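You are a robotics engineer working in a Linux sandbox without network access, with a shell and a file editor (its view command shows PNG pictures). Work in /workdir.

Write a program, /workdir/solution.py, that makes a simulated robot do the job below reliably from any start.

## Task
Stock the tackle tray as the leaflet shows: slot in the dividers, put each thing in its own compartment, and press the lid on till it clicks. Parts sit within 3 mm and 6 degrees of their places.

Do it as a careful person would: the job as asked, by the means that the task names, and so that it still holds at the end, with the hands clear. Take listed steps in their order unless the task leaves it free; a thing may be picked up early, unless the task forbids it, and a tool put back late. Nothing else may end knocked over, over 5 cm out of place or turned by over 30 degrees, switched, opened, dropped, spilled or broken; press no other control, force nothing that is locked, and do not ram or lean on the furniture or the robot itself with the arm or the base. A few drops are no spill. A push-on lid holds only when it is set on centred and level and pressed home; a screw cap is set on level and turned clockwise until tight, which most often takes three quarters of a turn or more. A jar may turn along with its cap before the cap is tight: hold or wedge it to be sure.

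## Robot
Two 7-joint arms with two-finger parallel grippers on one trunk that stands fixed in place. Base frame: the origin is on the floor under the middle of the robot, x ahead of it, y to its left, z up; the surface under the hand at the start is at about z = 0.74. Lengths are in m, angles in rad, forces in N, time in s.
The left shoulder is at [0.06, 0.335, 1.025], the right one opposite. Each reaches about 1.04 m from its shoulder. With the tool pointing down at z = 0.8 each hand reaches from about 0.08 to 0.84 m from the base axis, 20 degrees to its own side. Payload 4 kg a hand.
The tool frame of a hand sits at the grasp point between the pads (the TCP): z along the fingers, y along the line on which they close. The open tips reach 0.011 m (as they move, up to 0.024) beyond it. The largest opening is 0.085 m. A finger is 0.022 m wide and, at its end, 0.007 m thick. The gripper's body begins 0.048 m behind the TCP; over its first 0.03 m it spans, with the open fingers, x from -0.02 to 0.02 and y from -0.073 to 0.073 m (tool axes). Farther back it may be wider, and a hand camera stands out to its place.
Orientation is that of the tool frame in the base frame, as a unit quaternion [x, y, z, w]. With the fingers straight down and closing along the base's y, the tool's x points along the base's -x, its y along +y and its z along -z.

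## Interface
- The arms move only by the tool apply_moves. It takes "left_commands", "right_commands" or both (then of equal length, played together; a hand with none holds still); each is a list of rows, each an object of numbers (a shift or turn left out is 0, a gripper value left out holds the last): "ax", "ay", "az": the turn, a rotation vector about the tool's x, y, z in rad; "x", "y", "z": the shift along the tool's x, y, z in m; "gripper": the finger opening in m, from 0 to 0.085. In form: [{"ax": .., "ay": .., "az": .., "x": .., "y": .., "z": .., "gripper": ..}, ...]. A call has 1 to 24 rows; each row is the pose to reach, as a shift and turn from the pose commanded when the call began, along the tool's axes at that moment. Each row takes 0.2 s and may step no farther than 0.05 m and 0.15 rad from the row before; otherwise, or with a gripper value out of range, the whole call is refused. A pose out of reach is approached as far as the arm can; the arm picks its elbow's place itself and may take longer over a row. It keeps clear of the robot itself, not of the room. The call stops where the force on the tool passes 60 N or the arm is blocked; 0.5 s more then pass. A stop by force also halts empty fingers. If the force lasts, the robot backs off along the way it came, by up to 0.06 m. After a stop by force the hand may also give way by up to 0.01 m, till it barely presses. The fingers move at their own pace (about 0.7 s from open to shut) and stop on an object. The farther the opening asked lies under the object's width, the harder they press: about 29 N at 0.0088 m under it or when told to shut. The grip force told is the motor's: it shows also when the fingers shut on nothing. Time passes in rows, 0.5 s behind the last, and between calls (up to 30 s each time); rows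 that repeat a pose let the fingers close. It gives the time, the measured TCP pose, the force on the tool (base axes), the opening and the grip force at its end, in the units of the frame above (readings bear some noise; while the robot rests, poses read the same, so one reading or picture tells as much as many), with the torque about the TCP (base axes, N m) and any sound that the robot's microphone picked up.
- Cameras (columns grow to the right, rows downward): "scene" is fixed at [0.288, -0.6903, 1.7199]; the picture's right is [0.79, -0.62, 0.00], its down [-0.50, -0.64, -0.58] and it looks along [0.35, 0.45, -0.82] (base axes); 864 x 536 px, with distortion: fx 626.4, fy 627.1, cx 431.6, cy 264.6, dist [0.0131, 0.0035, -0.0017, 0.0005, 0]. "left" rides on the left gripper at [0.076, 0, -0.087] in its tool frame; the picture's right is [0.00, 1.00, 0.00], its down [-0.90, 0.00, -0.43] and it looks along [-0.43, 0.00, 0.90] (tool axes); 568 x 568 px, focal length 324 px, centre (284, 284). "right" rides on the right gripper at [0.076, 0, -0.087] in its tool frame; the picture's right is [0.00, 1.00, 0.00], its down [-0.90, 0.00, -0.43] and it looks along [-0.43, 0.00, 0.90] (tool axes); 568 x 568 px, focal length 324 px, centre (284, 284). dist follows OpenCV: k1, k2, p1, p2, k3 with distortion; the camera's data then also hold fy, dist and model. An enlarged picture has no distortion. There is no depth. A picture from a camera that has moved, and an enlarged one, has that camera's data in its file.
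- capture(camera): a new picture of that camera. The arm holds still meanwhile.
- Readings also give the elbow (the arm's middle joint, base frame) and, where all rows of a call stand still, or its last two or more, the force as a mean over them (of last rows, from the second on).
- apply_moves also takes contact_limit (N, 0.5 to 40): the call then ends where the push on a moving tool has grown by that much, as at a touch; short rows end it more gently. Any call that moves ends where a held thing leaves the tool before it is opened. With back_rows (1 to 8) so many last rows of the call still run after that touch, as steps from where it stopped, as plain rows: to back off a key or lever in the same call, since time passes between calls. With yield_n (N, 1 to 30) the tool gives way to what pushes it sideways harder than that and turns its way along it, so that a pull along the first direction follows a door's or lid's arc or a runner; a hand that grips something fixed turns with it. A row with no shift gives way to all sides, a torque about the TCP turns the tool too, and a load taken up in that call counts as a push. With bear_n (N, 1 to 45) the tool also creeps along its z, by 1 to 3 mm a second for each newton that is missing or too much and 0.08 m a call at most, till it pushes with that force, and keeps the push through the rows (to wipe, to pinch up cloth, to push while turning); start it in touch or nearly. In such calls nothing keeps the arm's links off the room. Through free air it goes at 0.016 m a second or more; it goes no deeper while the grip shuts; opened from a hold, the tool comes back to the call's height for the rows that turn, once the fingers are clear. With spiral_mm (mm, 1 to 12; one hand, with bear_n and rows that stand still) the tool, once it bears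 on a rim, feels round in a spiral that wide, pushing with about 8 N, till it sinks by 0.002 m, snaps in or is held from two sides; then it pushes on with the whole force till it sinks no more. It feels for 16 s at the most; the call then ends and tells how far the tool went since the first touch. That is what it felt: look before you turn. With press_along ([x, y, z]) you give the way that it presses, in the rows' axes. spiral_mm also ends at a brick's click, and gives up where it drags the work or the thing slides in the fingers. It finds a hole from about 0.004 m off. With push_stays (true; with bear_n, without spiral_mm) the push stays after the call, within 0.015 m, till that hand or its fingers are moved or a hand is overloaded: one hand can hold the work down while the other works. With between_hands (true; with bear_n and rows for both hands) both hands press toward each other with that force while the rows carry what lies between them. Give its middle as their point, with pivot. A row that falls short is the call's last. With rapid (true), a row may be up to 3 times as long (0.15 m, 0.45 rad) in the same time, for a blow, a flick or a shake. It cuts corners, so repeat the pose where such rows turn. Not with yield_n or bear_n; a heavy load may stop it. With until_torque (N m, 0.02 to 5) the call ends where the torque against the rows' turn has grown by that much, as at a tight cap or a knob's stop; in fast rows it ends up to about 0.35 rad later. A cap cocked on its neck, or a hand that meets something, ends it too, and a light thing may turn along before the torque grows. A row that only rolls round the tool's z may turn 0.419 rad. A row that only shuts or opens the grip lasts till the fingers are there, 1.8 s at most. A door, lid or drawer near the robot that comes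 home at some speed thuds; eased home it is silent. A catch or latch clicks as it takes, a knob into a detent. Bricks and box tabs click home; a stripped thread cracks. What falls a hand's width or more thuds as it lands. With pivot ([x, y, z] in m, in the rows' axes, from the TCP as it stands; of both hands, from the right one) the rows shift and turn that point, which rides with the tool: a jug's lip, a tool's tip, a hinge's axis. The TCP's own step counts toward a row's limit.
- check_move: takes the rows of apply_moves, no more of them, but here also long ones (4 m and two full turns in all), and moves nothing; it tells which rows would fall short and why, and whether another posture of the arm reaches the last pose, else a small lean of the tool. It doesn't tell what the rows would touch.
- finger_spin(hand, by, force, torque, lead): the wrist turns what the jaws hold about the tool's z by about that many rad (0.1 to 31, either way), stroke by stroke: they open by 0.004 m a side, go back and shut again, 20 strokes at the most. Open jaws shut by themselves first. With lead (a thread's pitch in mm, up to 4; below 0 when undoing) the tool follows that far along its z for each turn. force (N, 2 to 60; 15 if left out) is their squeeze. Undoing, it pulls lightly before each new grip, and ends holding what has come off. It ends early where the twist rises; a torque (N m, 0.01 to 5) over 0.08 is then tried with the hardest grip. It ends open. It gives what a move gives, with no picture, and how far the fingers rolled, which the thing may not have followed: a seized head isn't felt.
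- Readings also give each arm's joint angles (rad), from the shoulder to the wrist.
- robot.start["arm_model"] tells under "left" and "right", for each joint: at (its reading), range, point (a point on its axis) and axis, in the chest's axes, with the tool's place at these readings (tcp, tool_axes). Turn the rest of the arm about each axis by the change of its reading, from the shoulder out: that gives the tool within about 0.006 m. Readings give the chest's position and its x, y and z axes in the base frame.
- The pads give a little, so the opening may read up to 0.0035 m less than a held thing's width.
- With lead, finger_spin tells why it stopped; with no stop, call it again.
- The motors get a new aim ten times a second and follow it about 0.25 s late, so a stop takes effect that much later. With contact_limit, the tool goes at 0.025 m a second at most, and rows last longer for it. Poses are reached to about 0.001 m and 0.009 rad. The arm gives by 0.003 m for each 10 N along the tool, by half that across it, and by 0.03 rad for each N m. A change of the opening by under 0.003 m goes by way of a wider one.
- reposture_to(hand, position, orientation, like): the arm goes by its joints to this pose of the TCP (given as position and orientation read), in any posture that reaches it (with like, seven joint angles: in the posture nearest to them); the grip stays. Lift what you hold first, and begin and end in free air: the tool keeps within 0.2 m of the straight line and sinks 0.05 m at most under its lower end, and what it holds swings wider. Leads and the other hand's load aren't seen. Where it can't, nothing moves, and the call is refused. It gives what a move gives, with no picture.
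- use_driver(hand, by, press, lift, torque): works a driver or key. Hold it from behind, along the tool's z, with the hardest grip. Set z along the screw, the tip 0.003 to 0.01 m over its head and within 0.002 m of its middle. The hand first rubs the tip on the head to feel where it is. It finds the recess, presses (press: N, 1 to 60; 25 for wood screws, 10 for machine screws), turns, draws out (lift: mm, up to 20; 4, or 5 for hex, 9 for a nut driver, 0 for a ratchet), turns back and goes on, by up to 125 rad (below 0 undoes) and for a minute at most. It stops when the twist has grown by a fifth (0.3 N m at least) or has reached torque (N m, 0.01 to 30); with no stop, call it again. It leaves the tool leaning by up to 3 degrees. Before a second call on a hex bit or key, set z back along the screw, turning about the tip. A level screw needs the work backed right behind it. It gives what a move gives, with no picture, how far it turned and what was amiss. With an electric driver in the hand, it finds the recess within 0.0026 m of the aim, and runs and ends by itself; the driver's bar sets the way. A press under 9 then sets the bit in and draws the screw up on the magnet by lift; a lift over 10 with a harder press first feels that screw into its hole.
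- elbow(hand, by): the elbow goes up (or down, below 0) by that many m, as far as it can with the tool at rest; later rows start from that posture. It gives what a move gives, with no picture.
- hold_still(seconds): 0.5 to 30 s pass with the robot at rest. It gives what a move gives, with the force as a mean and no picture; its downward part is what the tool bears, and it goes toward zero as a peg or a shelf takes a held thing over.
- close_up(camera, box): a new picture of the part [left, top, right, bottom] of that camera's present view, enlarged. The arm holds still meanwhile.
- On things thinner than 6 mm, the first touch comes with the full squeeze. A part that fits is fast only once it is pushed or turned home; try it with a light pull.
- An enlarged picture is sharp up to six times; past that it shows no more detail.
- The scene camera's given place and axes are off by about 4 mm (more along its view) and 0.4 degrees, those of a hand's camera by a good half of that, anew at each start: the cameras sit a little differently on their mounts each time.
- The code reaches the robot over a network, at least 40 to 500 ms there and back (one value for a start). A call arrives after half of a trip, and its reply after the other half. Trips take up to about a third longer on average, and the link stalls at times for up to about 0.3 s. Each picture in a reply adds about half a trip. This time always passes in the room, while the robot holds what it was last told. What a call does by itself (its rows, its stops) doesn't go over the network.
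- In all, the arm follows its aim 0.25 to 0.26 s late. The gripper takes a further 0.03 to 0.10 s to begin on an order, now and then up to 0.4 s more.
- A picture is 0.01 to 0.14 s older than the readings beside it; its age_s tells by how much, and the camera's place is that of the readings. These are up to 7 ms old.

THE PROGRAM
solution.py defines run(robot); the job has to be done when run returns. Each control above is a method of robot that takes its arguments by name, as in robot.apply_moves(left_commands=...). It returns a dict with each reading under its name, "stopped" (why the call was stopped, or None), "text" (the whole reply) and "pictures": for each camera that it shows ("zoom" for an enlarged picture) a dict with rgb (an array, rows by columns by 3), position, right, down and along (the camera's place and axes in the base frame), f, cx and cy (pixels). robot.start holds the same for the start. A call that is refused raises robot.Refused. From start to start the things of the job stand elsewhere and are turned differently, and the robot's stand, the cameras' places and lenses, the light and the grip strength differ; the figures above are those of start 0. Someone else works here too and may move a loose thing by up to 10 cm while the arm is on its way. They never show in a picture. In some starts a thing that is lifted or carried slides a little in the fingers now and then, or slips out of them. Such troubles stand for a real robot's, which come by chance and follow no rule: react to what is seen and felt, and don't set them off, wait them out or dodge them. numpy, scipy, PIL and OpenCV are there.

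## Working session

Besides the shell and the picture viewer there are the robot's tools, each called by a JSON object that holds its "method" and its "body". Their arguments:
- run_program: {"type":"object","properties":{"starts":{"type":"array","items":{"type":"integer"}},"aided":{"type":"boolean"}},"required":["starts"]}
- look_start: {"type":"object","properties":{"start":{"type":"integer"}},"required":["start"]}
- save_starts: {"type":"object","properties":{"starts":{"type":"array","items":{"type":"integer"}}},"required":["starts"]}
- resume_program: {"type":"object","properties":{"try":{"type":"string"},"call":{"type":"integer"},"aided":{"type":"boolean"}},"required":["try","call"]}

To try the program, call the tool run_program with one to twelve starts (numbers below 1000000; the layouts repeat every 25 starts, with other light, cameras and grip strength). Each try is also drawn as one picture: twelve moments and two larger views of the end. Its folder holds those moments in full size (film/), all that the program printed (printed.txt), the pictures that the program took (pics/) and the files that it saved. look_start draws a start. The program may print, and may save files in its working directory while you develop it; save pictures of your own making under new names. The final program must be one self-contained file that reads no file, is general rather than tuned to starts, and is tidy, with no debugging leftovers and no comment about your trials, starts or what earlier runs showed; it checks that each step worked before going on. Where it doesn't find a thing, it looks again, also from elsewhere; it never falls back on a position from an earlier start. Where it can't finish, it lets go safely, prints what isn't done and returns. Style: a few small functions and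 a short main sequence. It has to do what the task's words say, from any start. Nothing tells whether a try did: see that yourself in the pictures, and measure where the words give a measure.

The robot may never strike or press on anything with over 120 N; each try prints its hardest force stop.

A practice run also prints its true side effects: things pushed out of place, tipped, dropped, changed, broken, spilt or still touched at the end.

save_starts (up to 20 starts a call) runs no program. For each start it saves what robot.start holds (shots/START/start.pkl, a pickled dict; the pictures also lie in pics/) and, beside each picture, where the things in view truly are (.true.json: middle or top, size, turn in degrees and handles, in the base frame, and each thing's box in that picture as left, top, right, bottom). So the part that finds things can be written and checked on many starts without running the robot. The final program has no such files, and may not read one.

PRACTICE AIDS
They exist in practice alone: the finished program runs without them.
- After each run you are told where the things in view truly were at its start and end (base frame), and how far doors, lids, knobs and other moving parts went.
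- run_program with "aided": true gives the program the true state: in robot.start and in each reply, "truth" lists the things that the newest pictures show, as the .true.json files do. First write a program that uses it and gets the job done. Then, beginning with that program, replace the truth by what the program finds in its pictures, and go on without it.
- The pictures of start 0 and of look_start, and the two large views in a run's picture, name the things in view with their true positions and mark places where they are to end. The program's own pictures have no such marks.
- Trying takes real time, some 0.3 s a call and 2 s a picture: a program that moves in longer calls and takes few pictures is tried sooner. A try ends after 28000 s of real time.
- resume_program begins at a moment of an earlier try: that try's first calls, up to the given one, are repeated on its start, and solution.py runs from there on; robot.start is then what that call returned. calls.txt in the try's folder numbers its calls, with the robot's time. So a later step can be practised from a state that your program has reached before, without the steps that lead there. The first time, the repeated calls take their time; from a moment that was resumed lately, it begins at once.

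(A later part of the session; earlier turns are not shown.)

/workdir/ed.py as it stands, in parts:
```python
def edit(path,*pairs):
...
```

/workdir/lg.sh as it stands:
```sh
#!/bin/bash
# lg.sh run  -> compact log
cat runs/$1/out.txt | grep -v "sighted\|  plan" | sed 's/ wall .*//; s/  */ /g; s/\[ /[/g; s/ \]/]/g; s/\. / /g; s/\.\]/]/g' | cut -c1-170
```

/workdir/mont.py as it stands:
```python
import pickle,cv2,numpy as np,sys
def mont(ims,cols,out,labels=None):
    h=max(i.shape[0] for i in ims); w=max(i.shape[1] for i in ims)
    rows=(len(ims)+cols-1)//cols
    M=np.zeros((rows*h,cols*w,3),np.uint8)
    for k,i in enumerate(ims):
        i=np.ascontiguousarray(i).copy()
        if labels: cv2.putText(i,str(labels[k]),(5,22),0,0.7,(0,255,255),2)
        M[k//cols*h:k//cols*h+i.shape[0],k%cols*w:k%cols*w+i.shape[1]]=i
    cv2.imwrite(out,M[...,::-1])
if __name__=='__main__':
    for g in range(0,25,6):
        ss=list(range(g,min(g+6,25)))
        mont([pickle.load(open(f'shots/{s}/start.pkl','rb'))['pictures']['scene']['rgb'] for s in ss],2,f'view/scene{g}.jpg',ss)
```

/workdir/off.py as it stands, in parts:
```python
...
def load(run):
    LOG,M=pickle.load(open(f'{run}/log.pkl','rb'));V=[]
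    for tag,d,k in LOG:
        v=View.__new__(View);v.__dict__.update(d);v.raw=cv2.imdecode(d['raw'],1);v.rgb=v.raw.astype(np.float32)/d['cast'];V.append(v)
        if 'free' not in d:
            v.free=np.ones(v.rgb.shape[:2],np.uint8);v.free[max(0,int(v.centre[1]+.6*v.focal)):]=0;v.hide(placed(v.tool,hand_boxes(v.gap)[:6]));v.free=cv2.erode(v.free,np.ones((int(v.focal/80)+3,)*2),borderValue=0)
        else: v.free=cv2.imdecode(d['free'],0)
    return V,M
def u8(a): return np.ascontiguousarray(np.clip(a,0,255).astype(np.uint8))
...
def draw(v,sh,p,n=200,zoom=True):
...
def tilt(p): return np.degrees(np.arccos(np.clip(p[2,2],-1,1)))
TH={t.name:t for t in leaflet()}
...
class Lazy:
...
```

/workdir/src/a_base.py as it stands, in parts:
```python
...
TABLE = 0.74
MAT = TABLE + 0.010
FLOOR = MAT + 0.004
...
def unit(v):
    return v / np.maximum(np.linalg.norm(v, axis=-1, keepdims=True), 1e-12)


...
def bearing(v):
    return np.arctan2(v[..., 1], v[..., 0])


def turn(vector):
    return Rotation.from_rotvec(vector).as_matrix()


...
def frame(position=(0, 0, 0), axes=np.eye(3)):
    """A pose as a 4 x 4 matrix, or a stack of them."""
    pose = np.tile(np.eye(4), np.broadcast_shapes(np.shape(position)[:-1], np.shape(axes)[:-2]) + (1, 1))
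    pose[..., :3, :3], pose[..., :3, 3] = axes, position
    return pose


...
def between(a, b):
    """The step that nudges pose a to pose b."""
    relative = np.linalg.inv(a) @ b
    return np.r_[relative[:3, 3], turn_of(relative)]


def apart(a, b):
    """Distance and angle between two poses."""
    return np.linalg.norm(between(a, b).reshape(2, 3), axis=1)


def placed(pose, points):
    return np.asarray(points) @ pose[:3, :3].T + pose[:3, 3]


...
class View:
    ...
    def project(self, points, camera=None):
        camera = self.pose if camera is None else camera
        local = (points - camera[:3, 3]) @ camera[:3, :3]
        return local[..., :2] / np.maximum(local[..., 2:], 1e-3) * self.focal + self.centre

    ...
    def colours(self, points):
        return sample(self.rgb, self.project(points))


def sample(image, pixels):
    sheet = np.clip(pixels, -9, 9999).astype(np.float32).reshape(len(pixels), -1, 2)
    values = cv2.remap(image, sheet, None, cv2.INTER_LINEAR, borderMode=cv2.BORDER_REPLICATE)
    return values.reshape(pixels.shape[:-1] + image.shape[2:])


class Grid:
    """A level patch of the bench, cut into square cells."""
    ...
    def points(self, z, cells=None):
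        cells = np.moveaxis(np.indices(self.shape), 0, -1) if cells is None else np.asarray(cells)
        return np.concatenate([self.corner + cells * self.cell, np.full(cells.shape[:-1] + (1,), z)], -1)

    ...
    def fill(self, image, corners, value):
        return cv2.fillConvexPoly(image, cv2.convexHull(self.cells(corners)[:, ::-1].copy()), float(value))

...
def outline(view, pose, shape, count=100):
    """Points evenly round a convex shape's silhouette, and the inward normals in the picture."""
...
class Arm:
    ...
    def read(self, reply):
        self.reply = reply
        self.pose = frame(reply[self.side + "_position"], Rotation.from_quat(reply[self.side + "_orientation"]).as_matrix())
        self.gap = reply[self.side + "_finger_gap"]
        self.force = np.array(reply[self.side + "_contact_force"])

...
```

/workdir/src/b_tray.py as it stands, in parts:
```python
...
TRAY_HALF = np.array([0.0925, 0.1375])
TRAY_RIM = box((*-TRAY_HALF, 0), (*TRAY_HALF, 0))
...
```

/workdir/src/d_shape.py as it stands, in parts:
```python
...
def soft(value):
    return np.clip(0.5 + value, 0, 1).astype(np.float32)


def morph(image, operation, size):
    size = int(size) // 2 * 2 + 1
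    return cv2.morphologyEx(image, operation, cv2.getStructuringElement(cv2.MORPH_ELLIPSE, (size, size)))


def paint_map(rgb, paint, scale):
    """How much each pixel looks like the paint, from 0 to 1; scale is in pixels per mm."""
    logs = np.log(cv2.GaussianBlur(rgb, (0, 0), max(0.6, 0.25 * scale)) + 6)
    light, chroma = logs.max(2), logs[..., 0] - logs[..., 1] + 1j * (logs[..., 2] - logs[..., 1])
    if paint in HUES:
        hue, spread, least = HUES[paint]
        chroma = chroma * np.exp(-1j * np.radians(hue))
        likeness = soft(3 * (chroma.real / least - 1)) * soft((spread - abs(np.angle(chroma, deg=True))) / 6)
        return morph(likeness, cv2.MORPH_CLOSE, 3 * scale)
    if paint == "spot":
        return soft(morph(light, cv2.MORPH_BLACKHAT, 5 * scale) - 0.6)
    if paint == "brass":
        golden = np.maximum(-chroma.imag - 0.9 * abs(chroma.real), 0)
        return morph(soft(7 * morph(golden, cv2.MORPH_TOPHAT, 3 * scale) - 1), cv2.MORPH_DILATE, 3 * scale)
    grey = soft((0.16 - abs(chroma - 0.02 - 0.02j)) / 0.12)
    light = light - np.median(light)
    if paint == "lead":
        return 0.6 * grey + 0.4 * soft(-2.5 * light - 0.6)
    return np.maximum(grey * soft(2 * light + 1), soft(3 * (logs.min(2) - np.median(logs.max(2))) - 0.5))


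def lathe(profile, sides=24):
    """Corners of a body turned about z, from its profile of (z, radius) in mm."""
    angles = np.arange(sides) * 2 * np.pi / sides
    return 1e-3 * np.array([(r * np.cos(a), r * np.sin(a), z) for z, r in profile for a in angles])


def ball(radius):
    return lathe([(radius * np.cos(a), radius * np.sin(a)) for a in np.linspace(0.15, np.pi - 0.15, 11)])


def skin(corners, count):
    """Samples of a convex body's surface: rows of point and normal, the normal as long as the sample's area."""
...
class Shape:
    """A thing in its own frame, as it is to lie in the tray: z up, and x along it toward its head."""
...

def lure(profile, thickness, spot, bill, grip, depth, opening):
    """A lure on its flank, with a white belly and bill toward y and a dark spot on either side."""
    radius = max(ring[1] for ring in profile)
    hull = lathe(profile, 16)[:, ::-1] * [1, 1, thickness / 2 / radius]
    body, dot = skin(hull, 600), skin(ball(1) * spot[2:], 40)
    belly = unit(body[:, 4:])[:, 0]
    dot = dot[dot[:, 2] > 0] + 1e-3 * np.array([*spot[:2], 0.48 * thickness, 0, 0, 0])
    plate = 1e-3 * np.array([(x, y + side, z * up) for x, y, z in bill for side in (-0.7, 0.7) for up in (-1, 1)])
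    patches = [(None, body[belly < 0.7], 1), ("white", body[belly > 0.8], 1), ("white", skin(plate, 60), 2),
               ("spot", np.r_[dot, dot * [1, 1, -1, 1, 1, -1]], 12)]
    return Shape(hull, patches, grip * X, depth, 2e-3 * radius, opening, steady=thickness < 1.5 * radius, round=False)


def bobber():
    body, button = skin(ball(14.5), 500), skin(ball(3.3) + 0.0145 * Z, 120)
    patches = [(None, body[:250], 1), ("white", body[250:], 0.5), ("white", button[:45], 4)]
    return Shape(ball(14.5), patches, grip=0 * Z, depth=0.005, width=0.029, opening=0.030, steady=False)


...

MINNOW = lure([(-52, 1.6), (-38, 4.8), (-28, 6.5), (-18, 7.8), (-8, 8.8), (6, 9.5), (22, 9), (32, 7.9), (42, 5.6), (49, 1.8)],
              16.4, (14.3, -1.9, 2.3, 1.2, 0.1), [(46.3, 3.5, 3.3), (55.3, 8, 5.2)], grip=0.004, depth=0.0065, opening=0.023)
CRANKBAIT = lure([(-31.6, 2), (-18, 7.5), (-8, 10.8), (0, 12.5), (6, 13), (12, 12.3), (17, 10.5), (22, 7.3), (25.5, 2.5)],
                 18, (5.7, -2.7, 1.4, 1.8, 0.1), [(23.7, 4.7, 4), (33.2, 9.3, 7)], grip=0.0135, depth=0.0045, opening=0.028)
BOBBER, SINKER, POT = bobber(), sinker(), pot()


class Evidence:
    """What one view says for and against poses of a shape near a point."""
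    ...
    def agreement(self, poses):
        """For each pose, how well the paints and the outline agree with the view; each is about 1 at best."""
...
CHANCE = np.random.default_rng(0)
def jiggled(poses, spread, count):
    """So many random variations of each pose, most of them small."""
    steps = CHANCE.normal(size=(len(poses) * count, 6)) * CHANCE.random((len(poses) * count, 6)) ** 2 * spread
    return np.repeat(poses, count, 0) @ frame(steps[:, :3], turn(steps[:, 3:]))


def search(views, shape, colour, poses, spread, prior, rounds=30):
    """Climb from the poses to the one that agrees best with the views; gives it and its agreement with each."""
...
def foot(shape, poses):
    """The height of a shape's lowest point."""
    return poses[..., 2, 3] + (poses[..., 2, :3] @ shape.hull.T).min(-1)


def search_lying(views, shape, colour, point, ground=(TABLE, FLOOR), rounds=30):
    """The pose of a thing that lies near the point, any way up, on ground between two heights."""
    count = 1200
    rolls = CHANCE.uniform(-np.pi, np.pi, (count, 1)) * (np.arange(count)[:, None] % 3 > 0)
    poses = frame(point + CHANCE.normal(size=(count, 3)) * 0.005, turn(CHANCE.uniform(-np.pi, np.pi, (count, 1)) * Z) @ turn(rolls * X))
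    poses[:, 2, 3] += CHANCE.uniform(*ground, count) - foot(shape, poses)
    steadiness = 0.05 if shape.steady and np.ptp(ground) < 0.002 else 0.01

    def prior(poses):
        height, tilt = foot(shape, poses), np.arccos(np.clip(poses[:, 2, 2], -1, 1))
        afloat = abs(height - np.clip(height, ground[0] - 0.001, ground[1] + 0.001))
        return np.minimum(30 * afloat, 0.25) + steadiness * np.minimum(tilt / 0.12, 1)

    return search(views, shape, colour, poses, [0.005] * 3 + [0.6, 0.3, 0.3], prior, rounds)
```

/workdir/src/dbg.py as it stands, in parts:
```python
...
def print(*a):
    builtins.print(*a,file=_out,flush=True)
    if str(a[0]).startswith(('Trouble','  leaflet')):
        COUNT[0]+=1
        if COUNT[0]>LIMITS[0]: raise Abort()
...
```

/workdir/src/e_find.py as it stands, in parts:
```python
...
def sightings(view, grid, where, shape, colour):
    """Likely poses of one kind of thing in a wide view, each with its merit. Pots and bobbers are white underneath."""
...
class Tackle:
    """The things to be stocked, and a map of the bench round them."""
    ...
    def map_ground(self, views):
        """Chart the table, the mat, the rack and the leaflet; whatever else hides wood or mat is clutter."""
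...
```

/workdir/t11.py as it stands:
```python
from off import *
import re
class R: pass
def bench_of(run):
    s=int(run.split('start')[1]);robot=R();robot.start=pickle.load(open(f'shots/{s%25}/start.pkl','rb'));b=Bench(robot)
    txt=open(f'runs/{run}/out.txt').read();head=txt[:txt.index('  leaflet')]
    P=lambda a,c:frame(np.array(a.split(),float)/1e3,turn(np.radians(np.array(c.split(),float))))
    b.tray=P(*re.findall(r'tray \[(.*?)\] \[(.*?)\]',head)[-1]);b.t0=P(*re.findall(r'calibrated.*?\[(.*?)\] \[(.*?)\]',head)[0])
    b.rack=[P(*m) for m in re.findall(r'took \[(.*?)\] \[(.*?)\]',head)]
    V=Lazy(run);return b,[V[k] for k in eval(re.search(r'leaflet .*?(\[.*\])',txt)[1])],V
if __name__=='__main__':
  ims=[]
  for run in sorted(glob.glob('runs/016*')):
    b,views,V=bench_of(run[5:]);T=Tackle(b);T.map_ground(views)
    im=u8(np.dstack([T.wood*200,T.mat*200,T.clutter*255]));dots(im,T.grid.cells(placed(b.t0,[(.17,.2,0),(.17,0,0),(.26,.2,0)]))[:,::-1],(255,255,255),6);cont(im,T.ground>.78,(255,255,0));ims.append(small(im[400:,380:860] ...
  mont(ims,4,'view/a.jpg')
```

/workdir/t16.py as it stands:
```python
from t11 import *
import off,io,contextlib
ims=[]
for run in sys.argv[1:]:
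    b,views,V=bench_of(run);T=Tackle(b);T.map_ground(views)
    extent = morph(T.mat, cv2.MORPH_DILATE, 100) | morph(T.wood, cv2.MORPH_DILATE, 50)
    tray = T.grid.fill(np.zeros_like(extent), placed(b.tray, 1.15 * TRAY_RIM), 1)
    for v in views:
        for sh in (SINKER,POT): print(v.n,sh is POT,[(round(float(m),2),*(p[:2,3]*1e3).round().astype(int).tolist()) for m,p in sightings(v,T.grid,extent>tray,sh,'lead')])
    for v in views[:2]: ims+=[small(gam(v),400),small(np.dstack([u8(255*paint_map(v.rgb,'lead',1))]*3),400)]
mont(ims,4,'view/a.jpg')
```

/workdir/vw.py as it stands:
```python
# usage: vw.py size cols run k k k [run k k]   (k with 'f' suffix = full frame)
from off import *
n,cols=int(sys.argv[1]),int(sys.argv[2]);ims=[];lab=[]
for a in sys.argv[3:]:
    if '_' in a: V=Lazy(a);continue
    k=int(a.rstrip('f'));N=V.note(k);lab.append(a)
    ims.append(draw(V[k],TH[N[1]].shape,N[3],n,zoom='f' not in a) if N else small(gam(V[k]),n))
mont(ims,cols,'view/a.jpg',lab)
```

View /workdir/view/a.jpg

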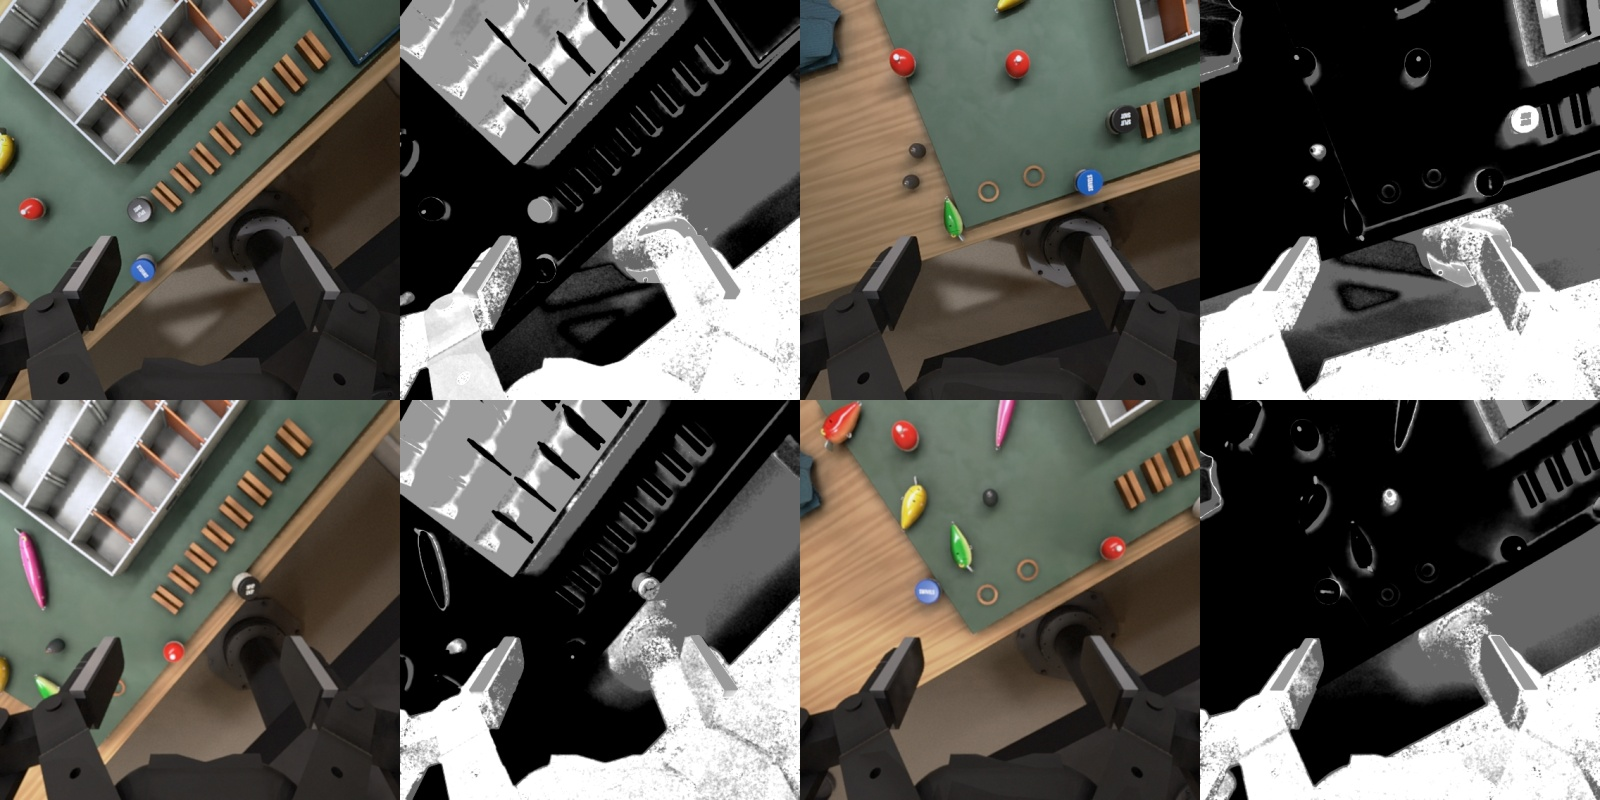

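```bash
cd /workdir && python vw.py 266 6 019_start51 170 171 173 174 190 191 019_start35 143 144 147 148 019_start37 127 128; grep -h "inspect" runs/019_start{52,29,33}/out.txt -B1 | grep -A1 "^blue minnow" | grep inspect | sed 's/  */ /g' | cut -c1-150 | head -4
```

```text
 inspect left [180, 181] [872.9 79.7 755.6] [53.11 17.65 9.72] tilt 56 moved [ 5.55 0.85 -7.78] [0.47 1. 0.49 0.98]
 inspect left [182, 183] [890.6 124. 749.4] [-120. 113.52 -15.11] tilt 162 moved [-1.3 -2.82 -0.37] [0.66 1.07 0.58 1.1 ]
 inspect left [168, 169] [746.2 98. 757.9] [ 0.5 -3.23 -163. ] tilt 2 moved [9.57 1.54 1.36] [0.92 0.99 0.55 1.08]
 inspect right [171, 172] [618.6 52.5 758.9] [31.04 29.73 83.6 ] tilt 39 moved [ 2.62 0.34 -6.15] [0.8 1.06 0.68 0.93]
```

View /workdir/view/a.jpg

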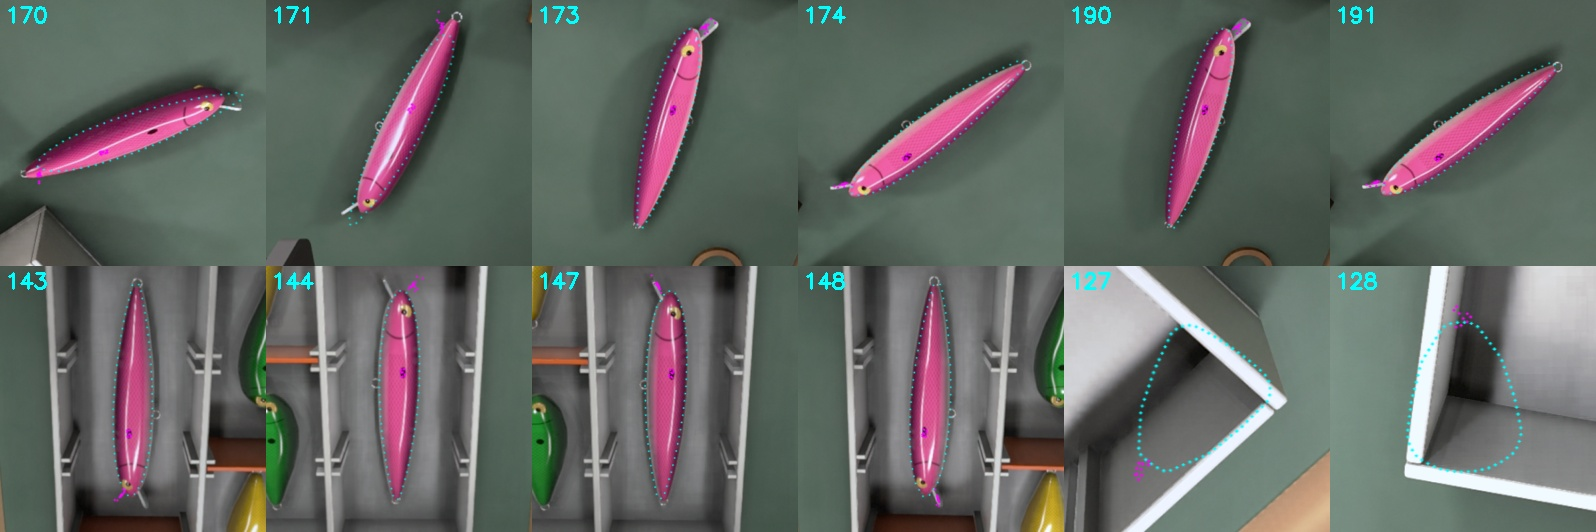

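```bash
cd /workdir && cat > t17.py <<'EOF'
from off import *
ims=[];lab=[]
acc={}
for run in sorted(glob.glob('runs/019*')):
    V=Lazy(run)
    for tag,name,ks,p in V.N:
        sh=TH[name].shape
        if tag!='inspect' or sh.round or tilt(p)>2.5: continue
        x0=.038 if sh is MINNOW else .016
        for k in ks:
            v=V[k]
            for z in np.arange(4,11):
                g=Grid((x0,0),.01,.0001);acc.setdefault((name,z),[]).append(u8(255*(v.colours(placed(p,g.points(z*1e-3)))/255)**.7))
for name in ('blue minnow','pink minnow','green crankbait','yellow crankbait'):
    for z in np.arange(4,11):
        im=u8(np.mean(acc[name,z],0));im[100,::4]=255;im[::4,100]=255;ims.append(im);lab.append(f'{z} n{len(acc[name,z])}')
mont(ims,7,'view/a.jpg',lab)
EOF
python t17.py
```

```text
(no output)
```

View /workdir/view/a.jpg

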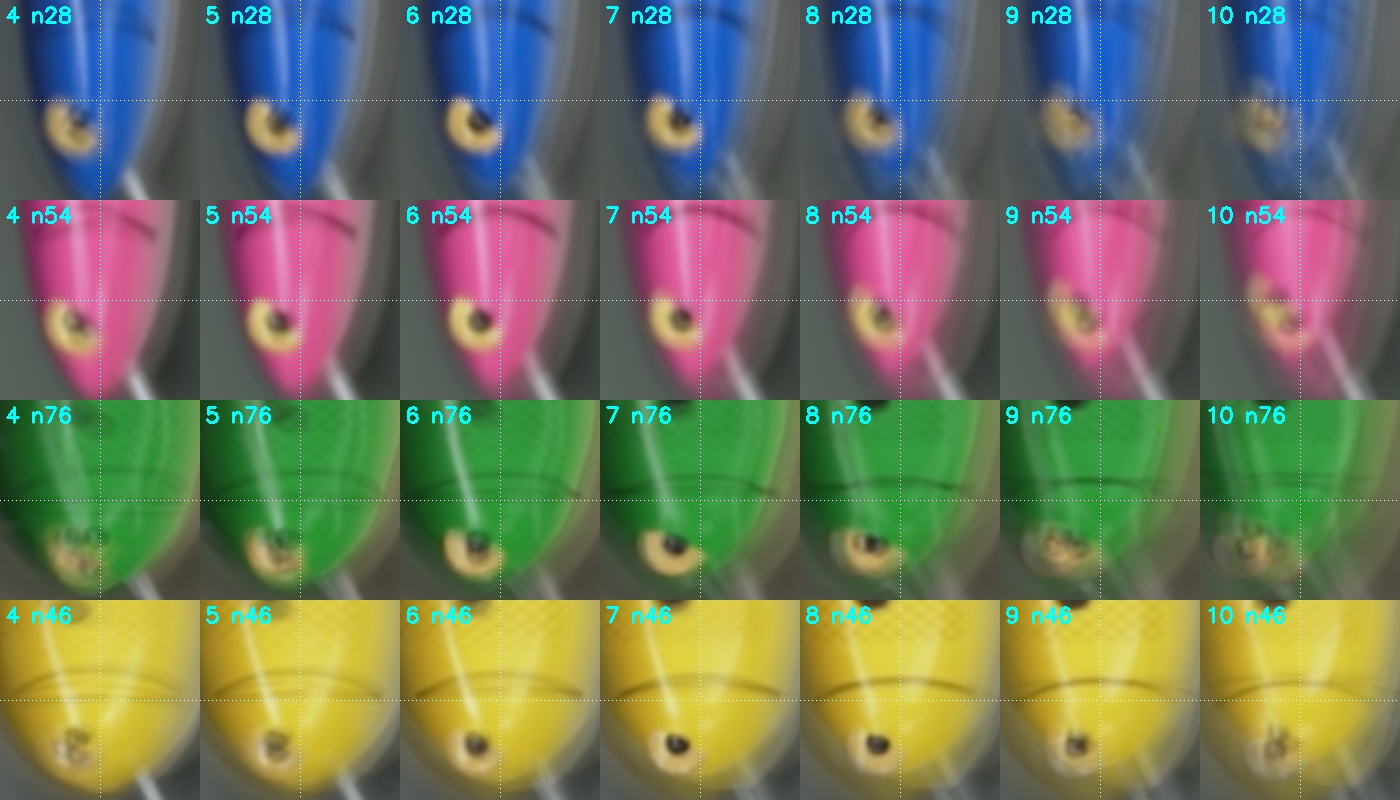

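```bash
cd /workdir && mkdir -p bak/019 && cp src/*.py bak/019/ && cat > t18.py <<'EOF'
from t11 import *
import off,io,contextlib
from multiprocessing import Pool
def job(run):
    b,views,V=bench_of(run);T=Tackle(b);out=[]
    with contextlib.redirect_stdout(io.StringIO()): T.map_ground(views)
    extent = morph(T.mat, cv2.MORPH_DILATE, 100) | morph(T.wood, cv2.MORPH_DILATE, 50)
    tray = T.grid.fill(np.zeros_like(extent), placed(b.tray, 1.15 * TRAY_RIM), 1)
    for v in views:
        bare=np.maximum(paint_map(v.rgb,"mat",0),paint_map(v.rgb,"wood",0));lead=paint_map(v.rgb,'lead',1)
        for sh in (SINKER,POT):
            for m,p in sightings(v,T.grid,extent>tray,sh,'lead'):
                pts,inw=outline(v,p,sh.hull);px=v.project(placed(p,pts))
                d=sample(bare,px-5*inw)-sample(bare,px+4*inw);e=sample(lead,px+4*inw)-sample(lead,px-5*inw)
                out.append((run,v.n,sh is POT,m,d.mean(),np.percentile(d,30),e.mean(),np.percentile(e,30),p))
    return out
if __name__=='__main__':
    cv2.setNumThreads(1)
    runs=[r[5:] for r in sorted(glob.glob('runs/01[69]*')) if 'leaflet' in open(r+'/out.txt').read()]
    R=sum(Pool(2).map(job,runs),[]);pickle.dump(R,open('t18.pkl','wb'));print(len(R))
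EOF
time OMP_NUM_THREADS=1 python t18.py; cat > t19.py <<'EOF'
from off import *
import json
R=pickle.load(open('t18.pkl','rb'))
def truth(s):
    out=[]
    for f in glob.glob(f'shots/{s%25}/pics/*.true.json'):
        T=json.load(open(f));T=T if isinstance(T,list) else T['things']
        out+=T
    return out
if __name__=='__main__':
    T=truth(1);print(T[0]);print({t['name'] for t in T})
EOF
python t19.py
```

```text
1030
{'name': 'divider', 'centre': [0.57, -0.054, 0.767], 'size': [0.057, 0.002, 0.034], 'yaw': 0.0, 'tilt': 0, 'foot_top_z': [0.75, 0.784], 'box': [508, 293, 541, 319]}
{'blue minnow lure', 'green crankbait', 'yellow crankbait', 'red crankbait', 'pink minnow lure', 'divider', 'round bobber', 'bell sinker'}
real	1m45.158s
user	3m11.265s
sys	0m4.345s
```

```bash
cd /workdir && cat > t19.py <<'EOF'
from off import *
R=pickle.load(open('t18.pkl','rb'));ims=[];lab=[]
for run in sorted({r[0] for r in R}):
    V=Lazy(run);L=sorted([(r[3]+.25*r[4]+.25*r[7],r) for r in R if r[0]==run],key=lambda x:-x[0]);got=[]
    for m,r in L:
        near=[g for g in got if np.linalg.norm((g[1][8]-r[8])[:2,3])<.024]
        if near:
            if near[0][1][2]!=r[2] and near[0][2] is None: near[0][2]=m
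        else: got.append([m,r,None])
    print(run[:3],run[9:],*[f"{'P' if r[2] else 's'}{m:.2f}({r[3]:.2f})"+(f'/{o:.2f}' if o and i<3 else '') for i,(m,r,o) in enumerate(got[:5])])
    for m,r,o in got[:4]: ims.append(draw(V[r[1]],POT if r[2] else SINKER,r[8],90))
mont(ims,16,'view/a.jpg')
EOF
python t19.py
```

```text
016 28 P1.23(0.82)/0.86 s1.10(0.68)/0.21 s0.95(0.68)/0.19 P0.66(0.46) P0.66(0.51)
016 33 P1.11(0.76)/0.78 s0.90(0.58)/0.27 s0.84(0.52)/0.24 P0.58(0.45) P0.58(0.50)
016 35 P1.21(0.80)/0.70 s0.91(0.63)/0.21 s0.87(0.55) s0.80(0.48) P0.78(0.67)
016 41 P1.16(0.78)/0.75 s0.88(0.52)/0.23 P0.88(0.68)/0.55 s0.77(0.47) s0.73(0.44)
016 44 P1.30(0.86)/0.80 s1.13(0.70)/0.33 P0.60(0.48)/0.45 s0.57(0.47) P0.52(0.45)
016 47 s0.97(0.61)/0.24 s0.90(0.52)/0.24 P0.84(0.59)/0.80 P0.65(0.45) P0.59(0.48)
016 51 P1.21(0.81)/0.81 s1.01(0.67)/0.33 s0.99(0.69)/0.29 P0.84(0.59) P0.63(0.56)
016 52 P1.24(0.83)/0.77 s1.02(0.60)/0.20 s0.97(0.57)/0.29 P0.55(0.49) P0.53(0.41)
019 28 P1.24(0.82)/0.90 s1.19(0.74)/0.26 s0.88(0.56)/0.17 P0.69(0.50) P0.69(0.54)
019 29 P1.19(0.77)/0.81 s1.03(0.68)/0.23 s1.03(0.58)/0.24 P0.66(0.42) P0.62(0.49)
019 31 P1.19(0.81)/0.78 s1.04(0.61)/0.30 s0.92(0.55)/0.24 P0.78(0.59) P0.59(0.47)
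019 33 P1.12(0.76)/0.72 s0.96(0.58)/0.28 s0.92(0.58)/0.24 P0.67(0.49) P0.62(0.50)
019 34 P1.24(0.80)/0.83 s1.21(0.81)/0.23 s1.08(0.65)/0.30 P0.61(0.49) s0.56(0.48)
019 35 P1.22(0.80)/0.70 s0.94(0.68)/0.20 s0.92(0.60) s0.81(0.48) P0.80(0.66)
019 37 P1.18(0.79)/0.77 s0.92(0.57)/0.26 s0.86(0.50)/0.18 P0.66(0.47) s0.65(0.54)
019 44 P1.28(0.85)/0.71 s1.03(0.61)/0.33 P0.59(0.47)/0.44 s0.58(0.48) P0.56(0.49)
019 47 s0.96(0.57)/0.23 s0.91(0.54)/0.23 P0.85(0.60)/0.83 P0.56(0.48) s0.56(0.44)
019 51 P1.21(0.80)/0.78 s1.07(0.74)/0.36 s1.03(0.71)/0.30 P0.79(0.54) P0.64(0.56)
019 52 P1.23(0.81)/0.77 s1.02(0.61)/0.21 s0.95(0.57)/0.27 P0.56(0.49) P0.55(0.42)
```

View /workdir/view/a.jpg

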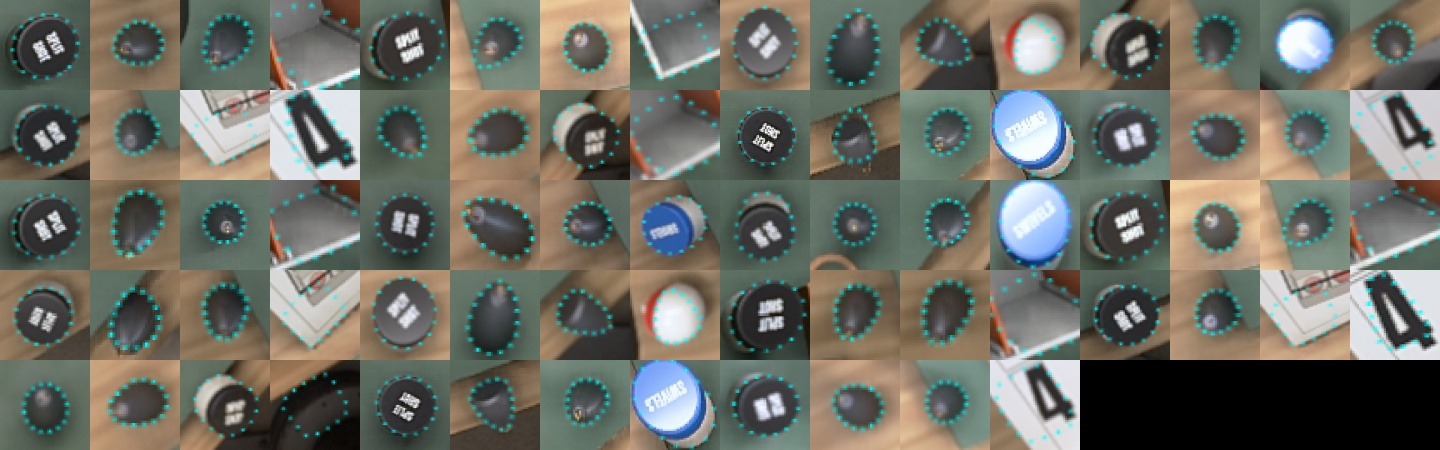

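```bash
cd /workdir && python t16.py 019_start44 | tr -d ' ' | grep False
```

```text
57False[(0.61,468,54),(0.36,423,-127),(0.27,429,-356),(0.37,435,111),(0.23,453,-23),(0.13,510,-291)]
58False[(0.61,474,231),(0.65,466,58),(0.37,455,-15),(0.33,420,137),(0.36,410,95),(0.15,716,311)]
59False[(0.3,864,11),(0.07,776,65),(0.08,566,228),(0.24,463,58),(0.04,726,42),(0.1,587,86)]
60False[(0.3,863,8),(0.47,985,23),(0.37,878,-230),(0.24,854,-295),(0.34,861,-88),(0.17,1051,51)]
```

View /workdir/view/a.jpg

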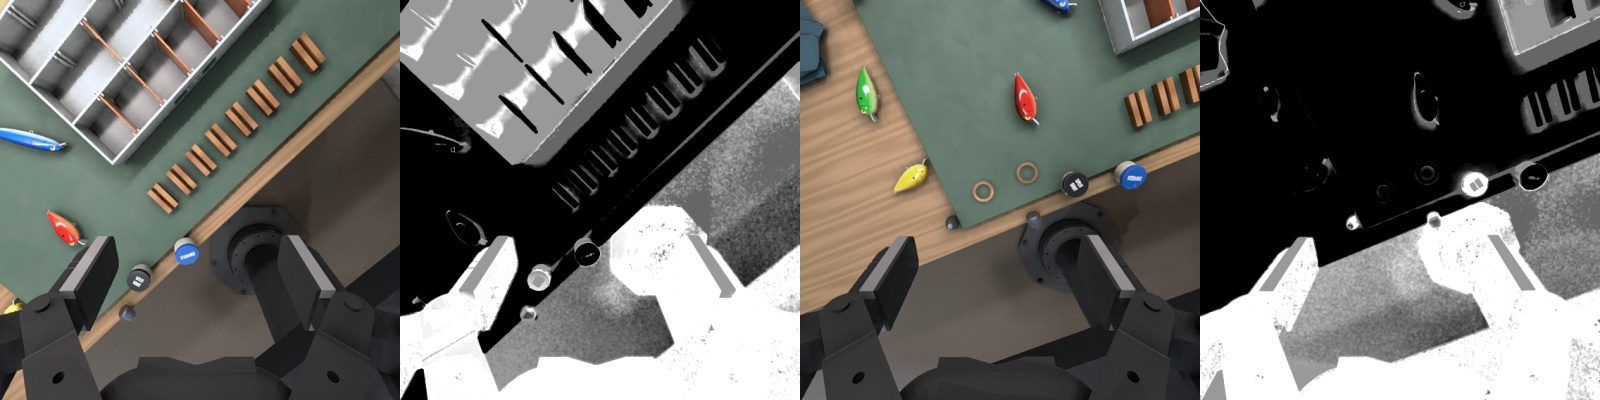

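```bash
cd /workdir && ./lg.sh 019_start33 | awk '/^(blue)/{p=1} /^(yellow|red|first|second|split|swivel|pink|green)/{p=0} p' | grep -v "  track\|released" | cut -c1-140 | head -24; python vw.py 266 6 019_start33 171 172 019_start52 180 181 019_start29 182 183
```

```text
blue minnow 10 0 t 1244
 inspect left [168, 169] [746.2 98 757.9] [0.5 -3.23 -163] tilt 2 moved [9.57 1.54 1.36] [0.92 0.99 0.55 1.08]
 move left 3.2 0.033 pick [741 96 775] [17 0 -6] put [616 57 776] [-90 3 -6]
 track [170] [0.45 -0.02 -0.3 0.19 0.09 0.01] [0.73 1.07]
 took 18.7 [0.4 0.56 -0.28 -2.24 -3.26 -1.27] [0.5 0.3 0.8]
 staged False [-0.55 0.35 7.11] [0.2 0.1 0.2] 18.7 []
blue minnow 10 1 t 1284
 inspect right [171, 172] [618.6 52.5 758.9] [31.04 29.73 83.6] tilt 39 moved [2.62 0.34 -6.15] [0.8 1.06 0.68 0.93]
```

View /workdir/view/a.jpg

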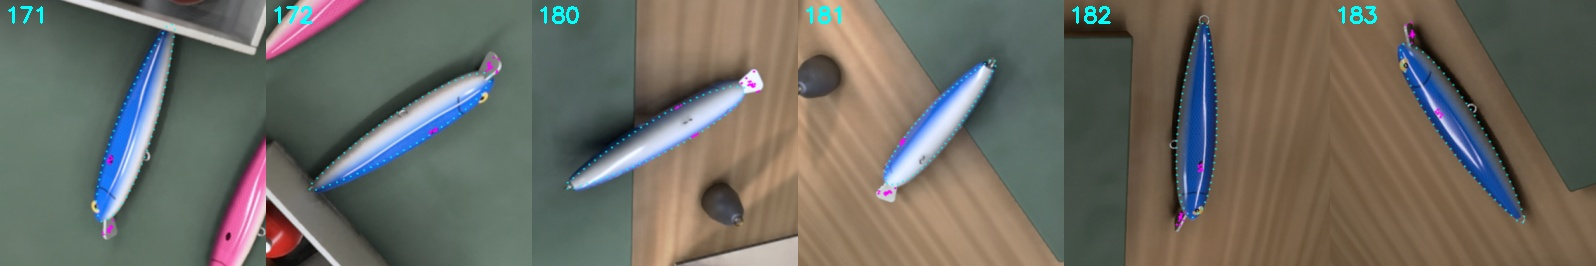

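```bash
cd /workdir && cat ed.py && cat > e1.py <<'EOF'
from ed import edit
edit('src/d_shape.py',
('def lure(','def bobber'),'''def lure(profile, thickness, spot, eye, bill, grip, depth, opening):
    """A lure on its flank, with a white belly and bill toward y, and a dark spot and an eye on either side."""
    def pair(middle, radii):
        dome = skin(ball(1) * radii, 40)[:20] + 1e-3 * np.r_[middle, 0, 0, 0]
        return np.r_[dome, dome * [1, 1, -1, 1, 1, -1]]

    radius = max(ring[1] for ring in profile)
    hull = lathe(profile, 16)[:, ::-1] * [1, 1, thickness / 2 / radius]
    body = skin(hull, 600)
    belly = unit(body[:, 4:])[:, 0]
    plate = 1e-3 * np.array([(x, y + side, z * up) for x, y, z in bill for side in (-0.7, 0.7) for up in (-1, 1)])
    patches = [(None, body[belly < 0.7], 1), ("white", body[belly > 0.8], 1), ("white", skin(plate, 60), 2),
               ("spot", np.r_[pair(*spot), pair(eye, (1.2, 1.2, 0.4))], 12), ("brass", pair(eye, (2.6, 2.6, 0.8)), 3)]
    return Shape(hull, patches, grip * X, depth, 2e-3 * radius, opening, steady=thickness < 1.5 * radius, round=False)


''',
('MINNOW = lure','BOBBER, SINKER'),'''MINNOW = lure([(-52, 1.6), (-38, 4.8), (-28, 6.5), (-18, 7.8), (-8, 8.8), (6, 9.5), (22, 9), (32, 7.9), (42, 5.6), (49, 1.8)],
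              thickness=16.4, spot=[(14.3, -1.9, 7.9), (2.3, 1.2, 0.1)], eye=(40.3, -2.1, 6.2),
              bill=[(46.3, 3.5, 3.3), (55.3, 8, 5.2)], grip=0.004, depth=0.0065, opening=0.023)
CRANKBAIT = lure([(-31.6, 2), (-18, 7.5), (-8, 10.8), (0, 12.5), (6, 13), (12, 12.3), (17, 10.5), (22, 7.3), (25.5, 2.5)],
                 thickness=18, spot=[(5.7, -2.7, 8.6), (1.4, 1.8, 0.1)], eye=(20.6, -2.4, 7.2),
                 bill=[(23.7, 4.7, 4), (33.2, 9.3, 7)], grip=0.0135, depth=0.0045, opening=0.028)
''',
'''    return search(views, shape, colour, poses, [0.005] * 3 + [0.6, 0.3, 0.3], prior, rounds)
''','''    pose, agreement = search(views, shape, colour, poses, [0.005] * 3 + [0.6, 0.3, 0.3], prior, rounds)
    if shape.round or len(views) < 2:
        return pose, agreement
    # A lure has much the same outline when it is rolled over or turned end for end.
    turns = Rotation.from_euler("ZX", list(itertools.product((0, np.pi), np.arange(24) * np.pi / 12))).as_matrix()
    poses = np.r_[pose[None], jiggled(pose @ frame(axes=turns), [0.005, 0.001, 0.001, 0.2, 0.02, 0.02], 15)]
    return search(views, shape, colour, poses, [0.002] * 3 + [0.3, 0.05, 0.05], prior, 15)
''')
EOF
python e1.py && cat > t20.py <<'EOF'
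from off import *
from multiprocessing import Pool
import re
def job(run):
    V=Lazy(run);out=[];txt=open(run+'/out.txt').read();seen=[]
    for tag,name,ks,p in V.N:
        th=TH[name];sh=th.shape
        if tag!='inspect' or sh.round: continue
        if any(n==name and (apart(q,p)<(.002,.1)).all() for n,q in seen): continue
        seen.append((name,p))
        f=foot(sh,p);tray=np.array(re.findall(r'tray \[(.*?)\]',txt)[-1].split(),float)/1e3
        ins=(abs(p[:2,3]-tray[:2])<TRAY_HALF).all();g=(FLOOR,FLOOR) if ins else (MAT,MAT) if f>.748 else (TABLE,MAT)
        q,a=search_lying([V[k] for k in ks],sh,th.colour,p[:3,3]+CHANCE.normal(size=3)*.003,g)
        out.append((run[5:],name,ks,ins,p,q,a))
    return out
if __name__=='__main__':
    cv2.setNumThreads(1)
    R=sum(Pool(2).map(job,sorted(glob.glob('runs/019*')),1),[]);pickle.dump(R,open('t20.pkl','wb'))
    for run,name,ks,ins,p,q,a in R:
        if (apart(p,q)>(.002,.1)).any(): print(run,name,ks,ins,round(tilt(p)),round(tilt(q)),(between(p,q)*[1e3,1e3,1e3,57.3,57.3,57.3]).round(1),a.ravel())
    for name in sorted({r[1] for r in R}):
        S=[r for r in R if r[1]==name and r[3]];print(name,len(S),'tilt old',np.sort([tilt(r[4]) for r in S]).round(1),'new',np.sort([tilt(r[5]) for r in S]).round(1),'min agr',min(r[6].mean() for r in S).round(2))
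EOF
time OMP_NUM_THREADS=1 python t20.py
```

```text
def edit(path,*pairs):
    s=open(path).read()
    for a,b in zip(pairs[::2],pairs[1::2]):
        if isinstance(a,tuple):
            assert s.count(a[0])==1,(path,a[0],s.count(a[0]))
            i=s.index(a[0]);j=s.index(a[1],i+1) if a[1] else len(s);s=s[:i]+b+s[j:]
        else:
            assert s.count(a)==1,(path,a,s.count(a));s=s.replace(a,b)
    open(path,'w').write(s)
019_start29 pink minnow [172, 173] False 40 3 [ 22.4 -11.6  -7.  -26.2 -34.   30.8] [0.75 0.96 0.86 1.08]
019_start34 pink minnow [160, 161] False 21 2 [ 1.  -1.3  0.7 23.4  2.1  1.1] [0.74 0.91 0.86 0.93]
019_start35 pink minnow [134, 135] False 10 12 [-0.7  0.7 -2.9  1.9 -2.2 -0.7] [0.85 1.   0.77 0.97]
019_start35 pink minnow [143, 144] True 156 1 [  0.6  -0.8  -0.5 155.8  -0.6   1.1] [0.83 0.96 0.86 1.  ]
019_start51 green crankbait [119, 120] False 0 4 [-1.  -2.3  1.8  3.7  0.7  1.2] [0.55 0.99 0.57 1.01]
019_start51 pink minnow [170, 171] False 15 171 [  4.3   0.4  -0.4  -1.7 176.    9.8] [0.92 0.92 0.81 1.01]
019_start51 green crankbait [216, 217] False 1 151 [  -0.1   -2.2    0.4 -151.3    2.9   -0.4] [0.59 0.94 0.63 0.96]
019_start51 pink minnow [247, 248] False 165 167 [ 1.3  0.9  0.  -1.3 -5.7 -0.7] [0.85 1.02 0.92 0.97]
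blue minnow 4 tilt old [0.2 0.2 1.7 2.3] new [0.3 0.4 0.6 2.9] min agr 0.91
green crankbait 9 tilt old [0.1 0.1 0.1 0.2 0.2 0.3 0.3 0.6 0.7] new [0.  0.  0.  0.1 0.1 0.1 0.1 0.2 0.4] min agr 0.89
pink minnow 6 tilt old [  0.4   1.4   1.6   3.1 156.1 156.6] new [  0.4   0.7   0.9   1.7   2.9 157.6] min agr 0.91
red crankbait 9 tilt old [0.1 0.3 0.3 0.4 0.4 0.5 0.5 0.8 0.9] new [0.1 0.1 0.1 0.1 0.1 0.2 0.2 0.4 0.6] min agr 0.9
yellow crankbait 9 tilt old [0.  0.1 0.1 0.2 0.2 0.2 0.3 0.3 1.2] new [0.1 0.1 0.1 0.1 0.1 0.1 0.1 0.2 0.3] min agr 0.93
real	1m39.394s
user	3m11.542s
sys	0m2.968s
```

```bash
cd /workdir && cat > t21.py <<'EOF'
from off import *
R=pickle.load(open('t20.pkl','rb'));ims=[]
for run,name,ks,ins,p,q,a in R:
    if (ins and tilt(q)>90) or ks==[216,217]:
        V=Lazy(run);th=TH[name];sh=th.shape;views=[V[k] for k in ks];print(run,name,ks)
        flat=frame(q[:3,3],turn(bearing(q[:,0])*Z));f,af=search(views,sh,th.colour,jiggled(flat[None],[.002]*3+[.03]*3,200),[.002]*3+[.03]*3,lambda p:0,15)
        for pose in (q,f):
            for v in views:
                E=Evidence(v,sh,th.colour,q[:3,3]);P=E.patches;row=[]
                for x in P: E.patches=[x];pa,ed=E.agreement(pose[None]);row.append(pa[0])
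                print(round(tilt(pose)),np.array(row),ed)
        for v in views:
            ims.append(draw(v,sh,q,260));rgb=v.rgb;sc=1e-3*v.focal/.19
            v.rgb=255*np.dstack([paint_map(rgb,k,sc) for k in ('brass','spot','white')]);ims.append(draw(v,sh,f,260))
mont(ims,4,'view/a.jpg')
EOF
python t21.py
```

```text
019_start31 pink minnow [178, 179]
158 [0.81 0.   0.03 0.04 0.02] [0.97]
158 [0.79 0.   0.07 0.06 0.02] [0.95]
4 [0.75 0.02 0.03 0.03 0.04] [0.98]
4 [0.73 0.01 0.03 0.05 0.03] [1.]
019_start51 green crankbait [216, 217]
151 [ 0.59 -0.03 -0.07  0.04  0.05] [0.94]
151 [ 0.6  -0.04 -0.03  0.05  0.05] [0.96]
1 [ 0.56  0.   -0.01  0.04  0.04] [0.89]
1 [ 0.57  0.   -0.04  0.05  0.04] [0.9]
```

View /workdir/view/a.jpg

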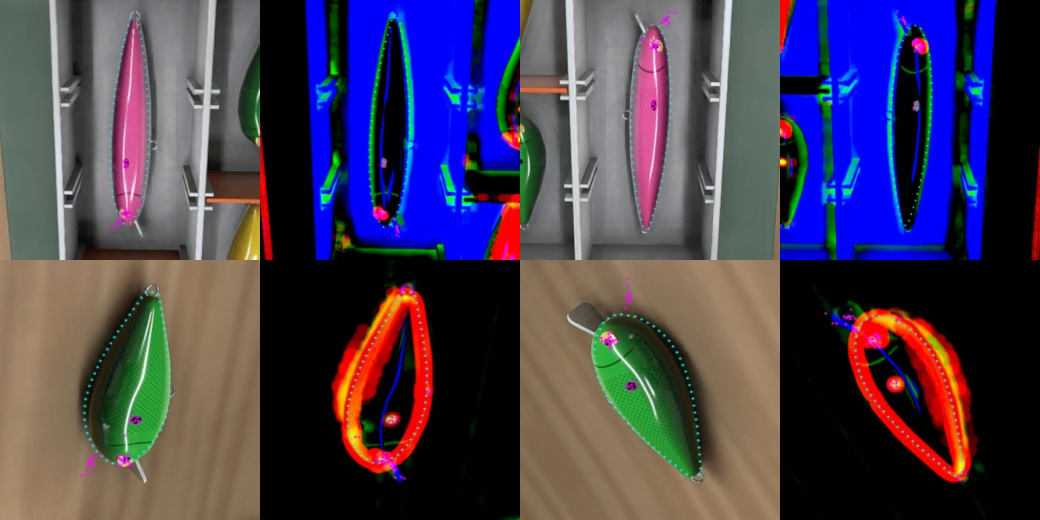

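```bash
cd /workdir && cat > e1.py <<'EOF'
from ed import edit
edit('src/d_shape.py',
'''    if paint == "brass":''','''    if paint == "edges":
        return soft(5 * morph(light, cv2.MORPH_GRADIENT, 5 * scale) - 1)
    if paint == "brass":''',
'''    patches = [(None, body[belly < 0.7], 1), ("white", body[belly > 0.8], 1), ("white", skin(plate, 60), 2),
''','''    patches = [(None, body[belly < 0.7], 1), ("white", body[belly > 0.8], 1),
               ("white", skin(plate, 60), 2), ("edges", skin(ball(1.5) + plate[2:].mean(0), 20), 25),
''')
EOF
python e1.py; time OMP_NUM_THREADS=1 python t20.py
```

```text
019_start29 pink minnow [172, 173] False 40 4 [ 22.6 -11.6  -7.  -27.  -34.2  30.5] [0.81 0.96 0.98 1.08]
019_start31 pink minnow [178, 179] True 157 3 [  0.5  -0.7   1.6 157.    0.8  -3.7] [0.95 0.98 0.93 0.98]
019_start33 green crankbait [126, 127] False 40 35 [ 0.7 -0.4 -1.  -6.8  5.5 -3.7] [0.45 1.   0.32 0.98]
019_start34 pink minnow [160, 161] False 21 3 [ 0.8 -1.4  0.7 23.8  1.6  0.7] [0.86 0.92 0.98 0.92]
019_start35 pink minnow [134, 135] False 10 12 [-0.6  0.7 -2.8  1.7 -2.1 -0.8] [0.98 1.   0.88 0.97]
019_start35 pink minnow [143, 144] True 156 0 [ -0.1  -1.1  -0.7 156.   -0.1   1.6] [0.92 0.96 0.93 1.01]
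019_start51 green crankbait [119, 120] False 0 3 [-0.8 -2.1  1.4  2.9 -0.4  0.9] [0.72 1.   0.73 0.98]
019_start51 pink minnow [170, 171] False 15 173 [  4.3   0.4  -0.4  -1.6 175.6  11.5] [1.05 0.92 0.93 1.02]
blue minnow 4 tilt old [0.2 0.2 1.7 2.3] new [0.1 0.4 0.6 3. ] min agr 0.95
green crankbait 9 tilt old [0.1 0.1 0.1 0.2 0.2 0.3 0.3 0.6 0.7] new [0.  0.  0.  0.1 0.1 0.1 0.1 0.2 0.3] min agr 0.91
pink minnow 6 tilt old [  0.4   1.4   1.6   3.1 156.1 156.6] new [0.3 0.7 0.8 1.4 2.9 3. ] min agr 0.95
red crankbait 9 tilt old [0.1 0.3 0.3 0.4 0.4 0.5 0.5 0.8 0.9] new [0.1 0.1 0.1 0.1 0.2 0.2 0.2 0.2 0.4] min agr 0.93
yellow crankbait 9 tilt old [0.  0.1 0.1 0.2 0.2 0.2 0.3 0.3 1.2] new [0.  0.  0.1 0.1 0.1 0.1 0.1 0.1 0.4] min agr 0.96
real	1m45.218s
user	3m23.301s
sys	0m3.227s
```

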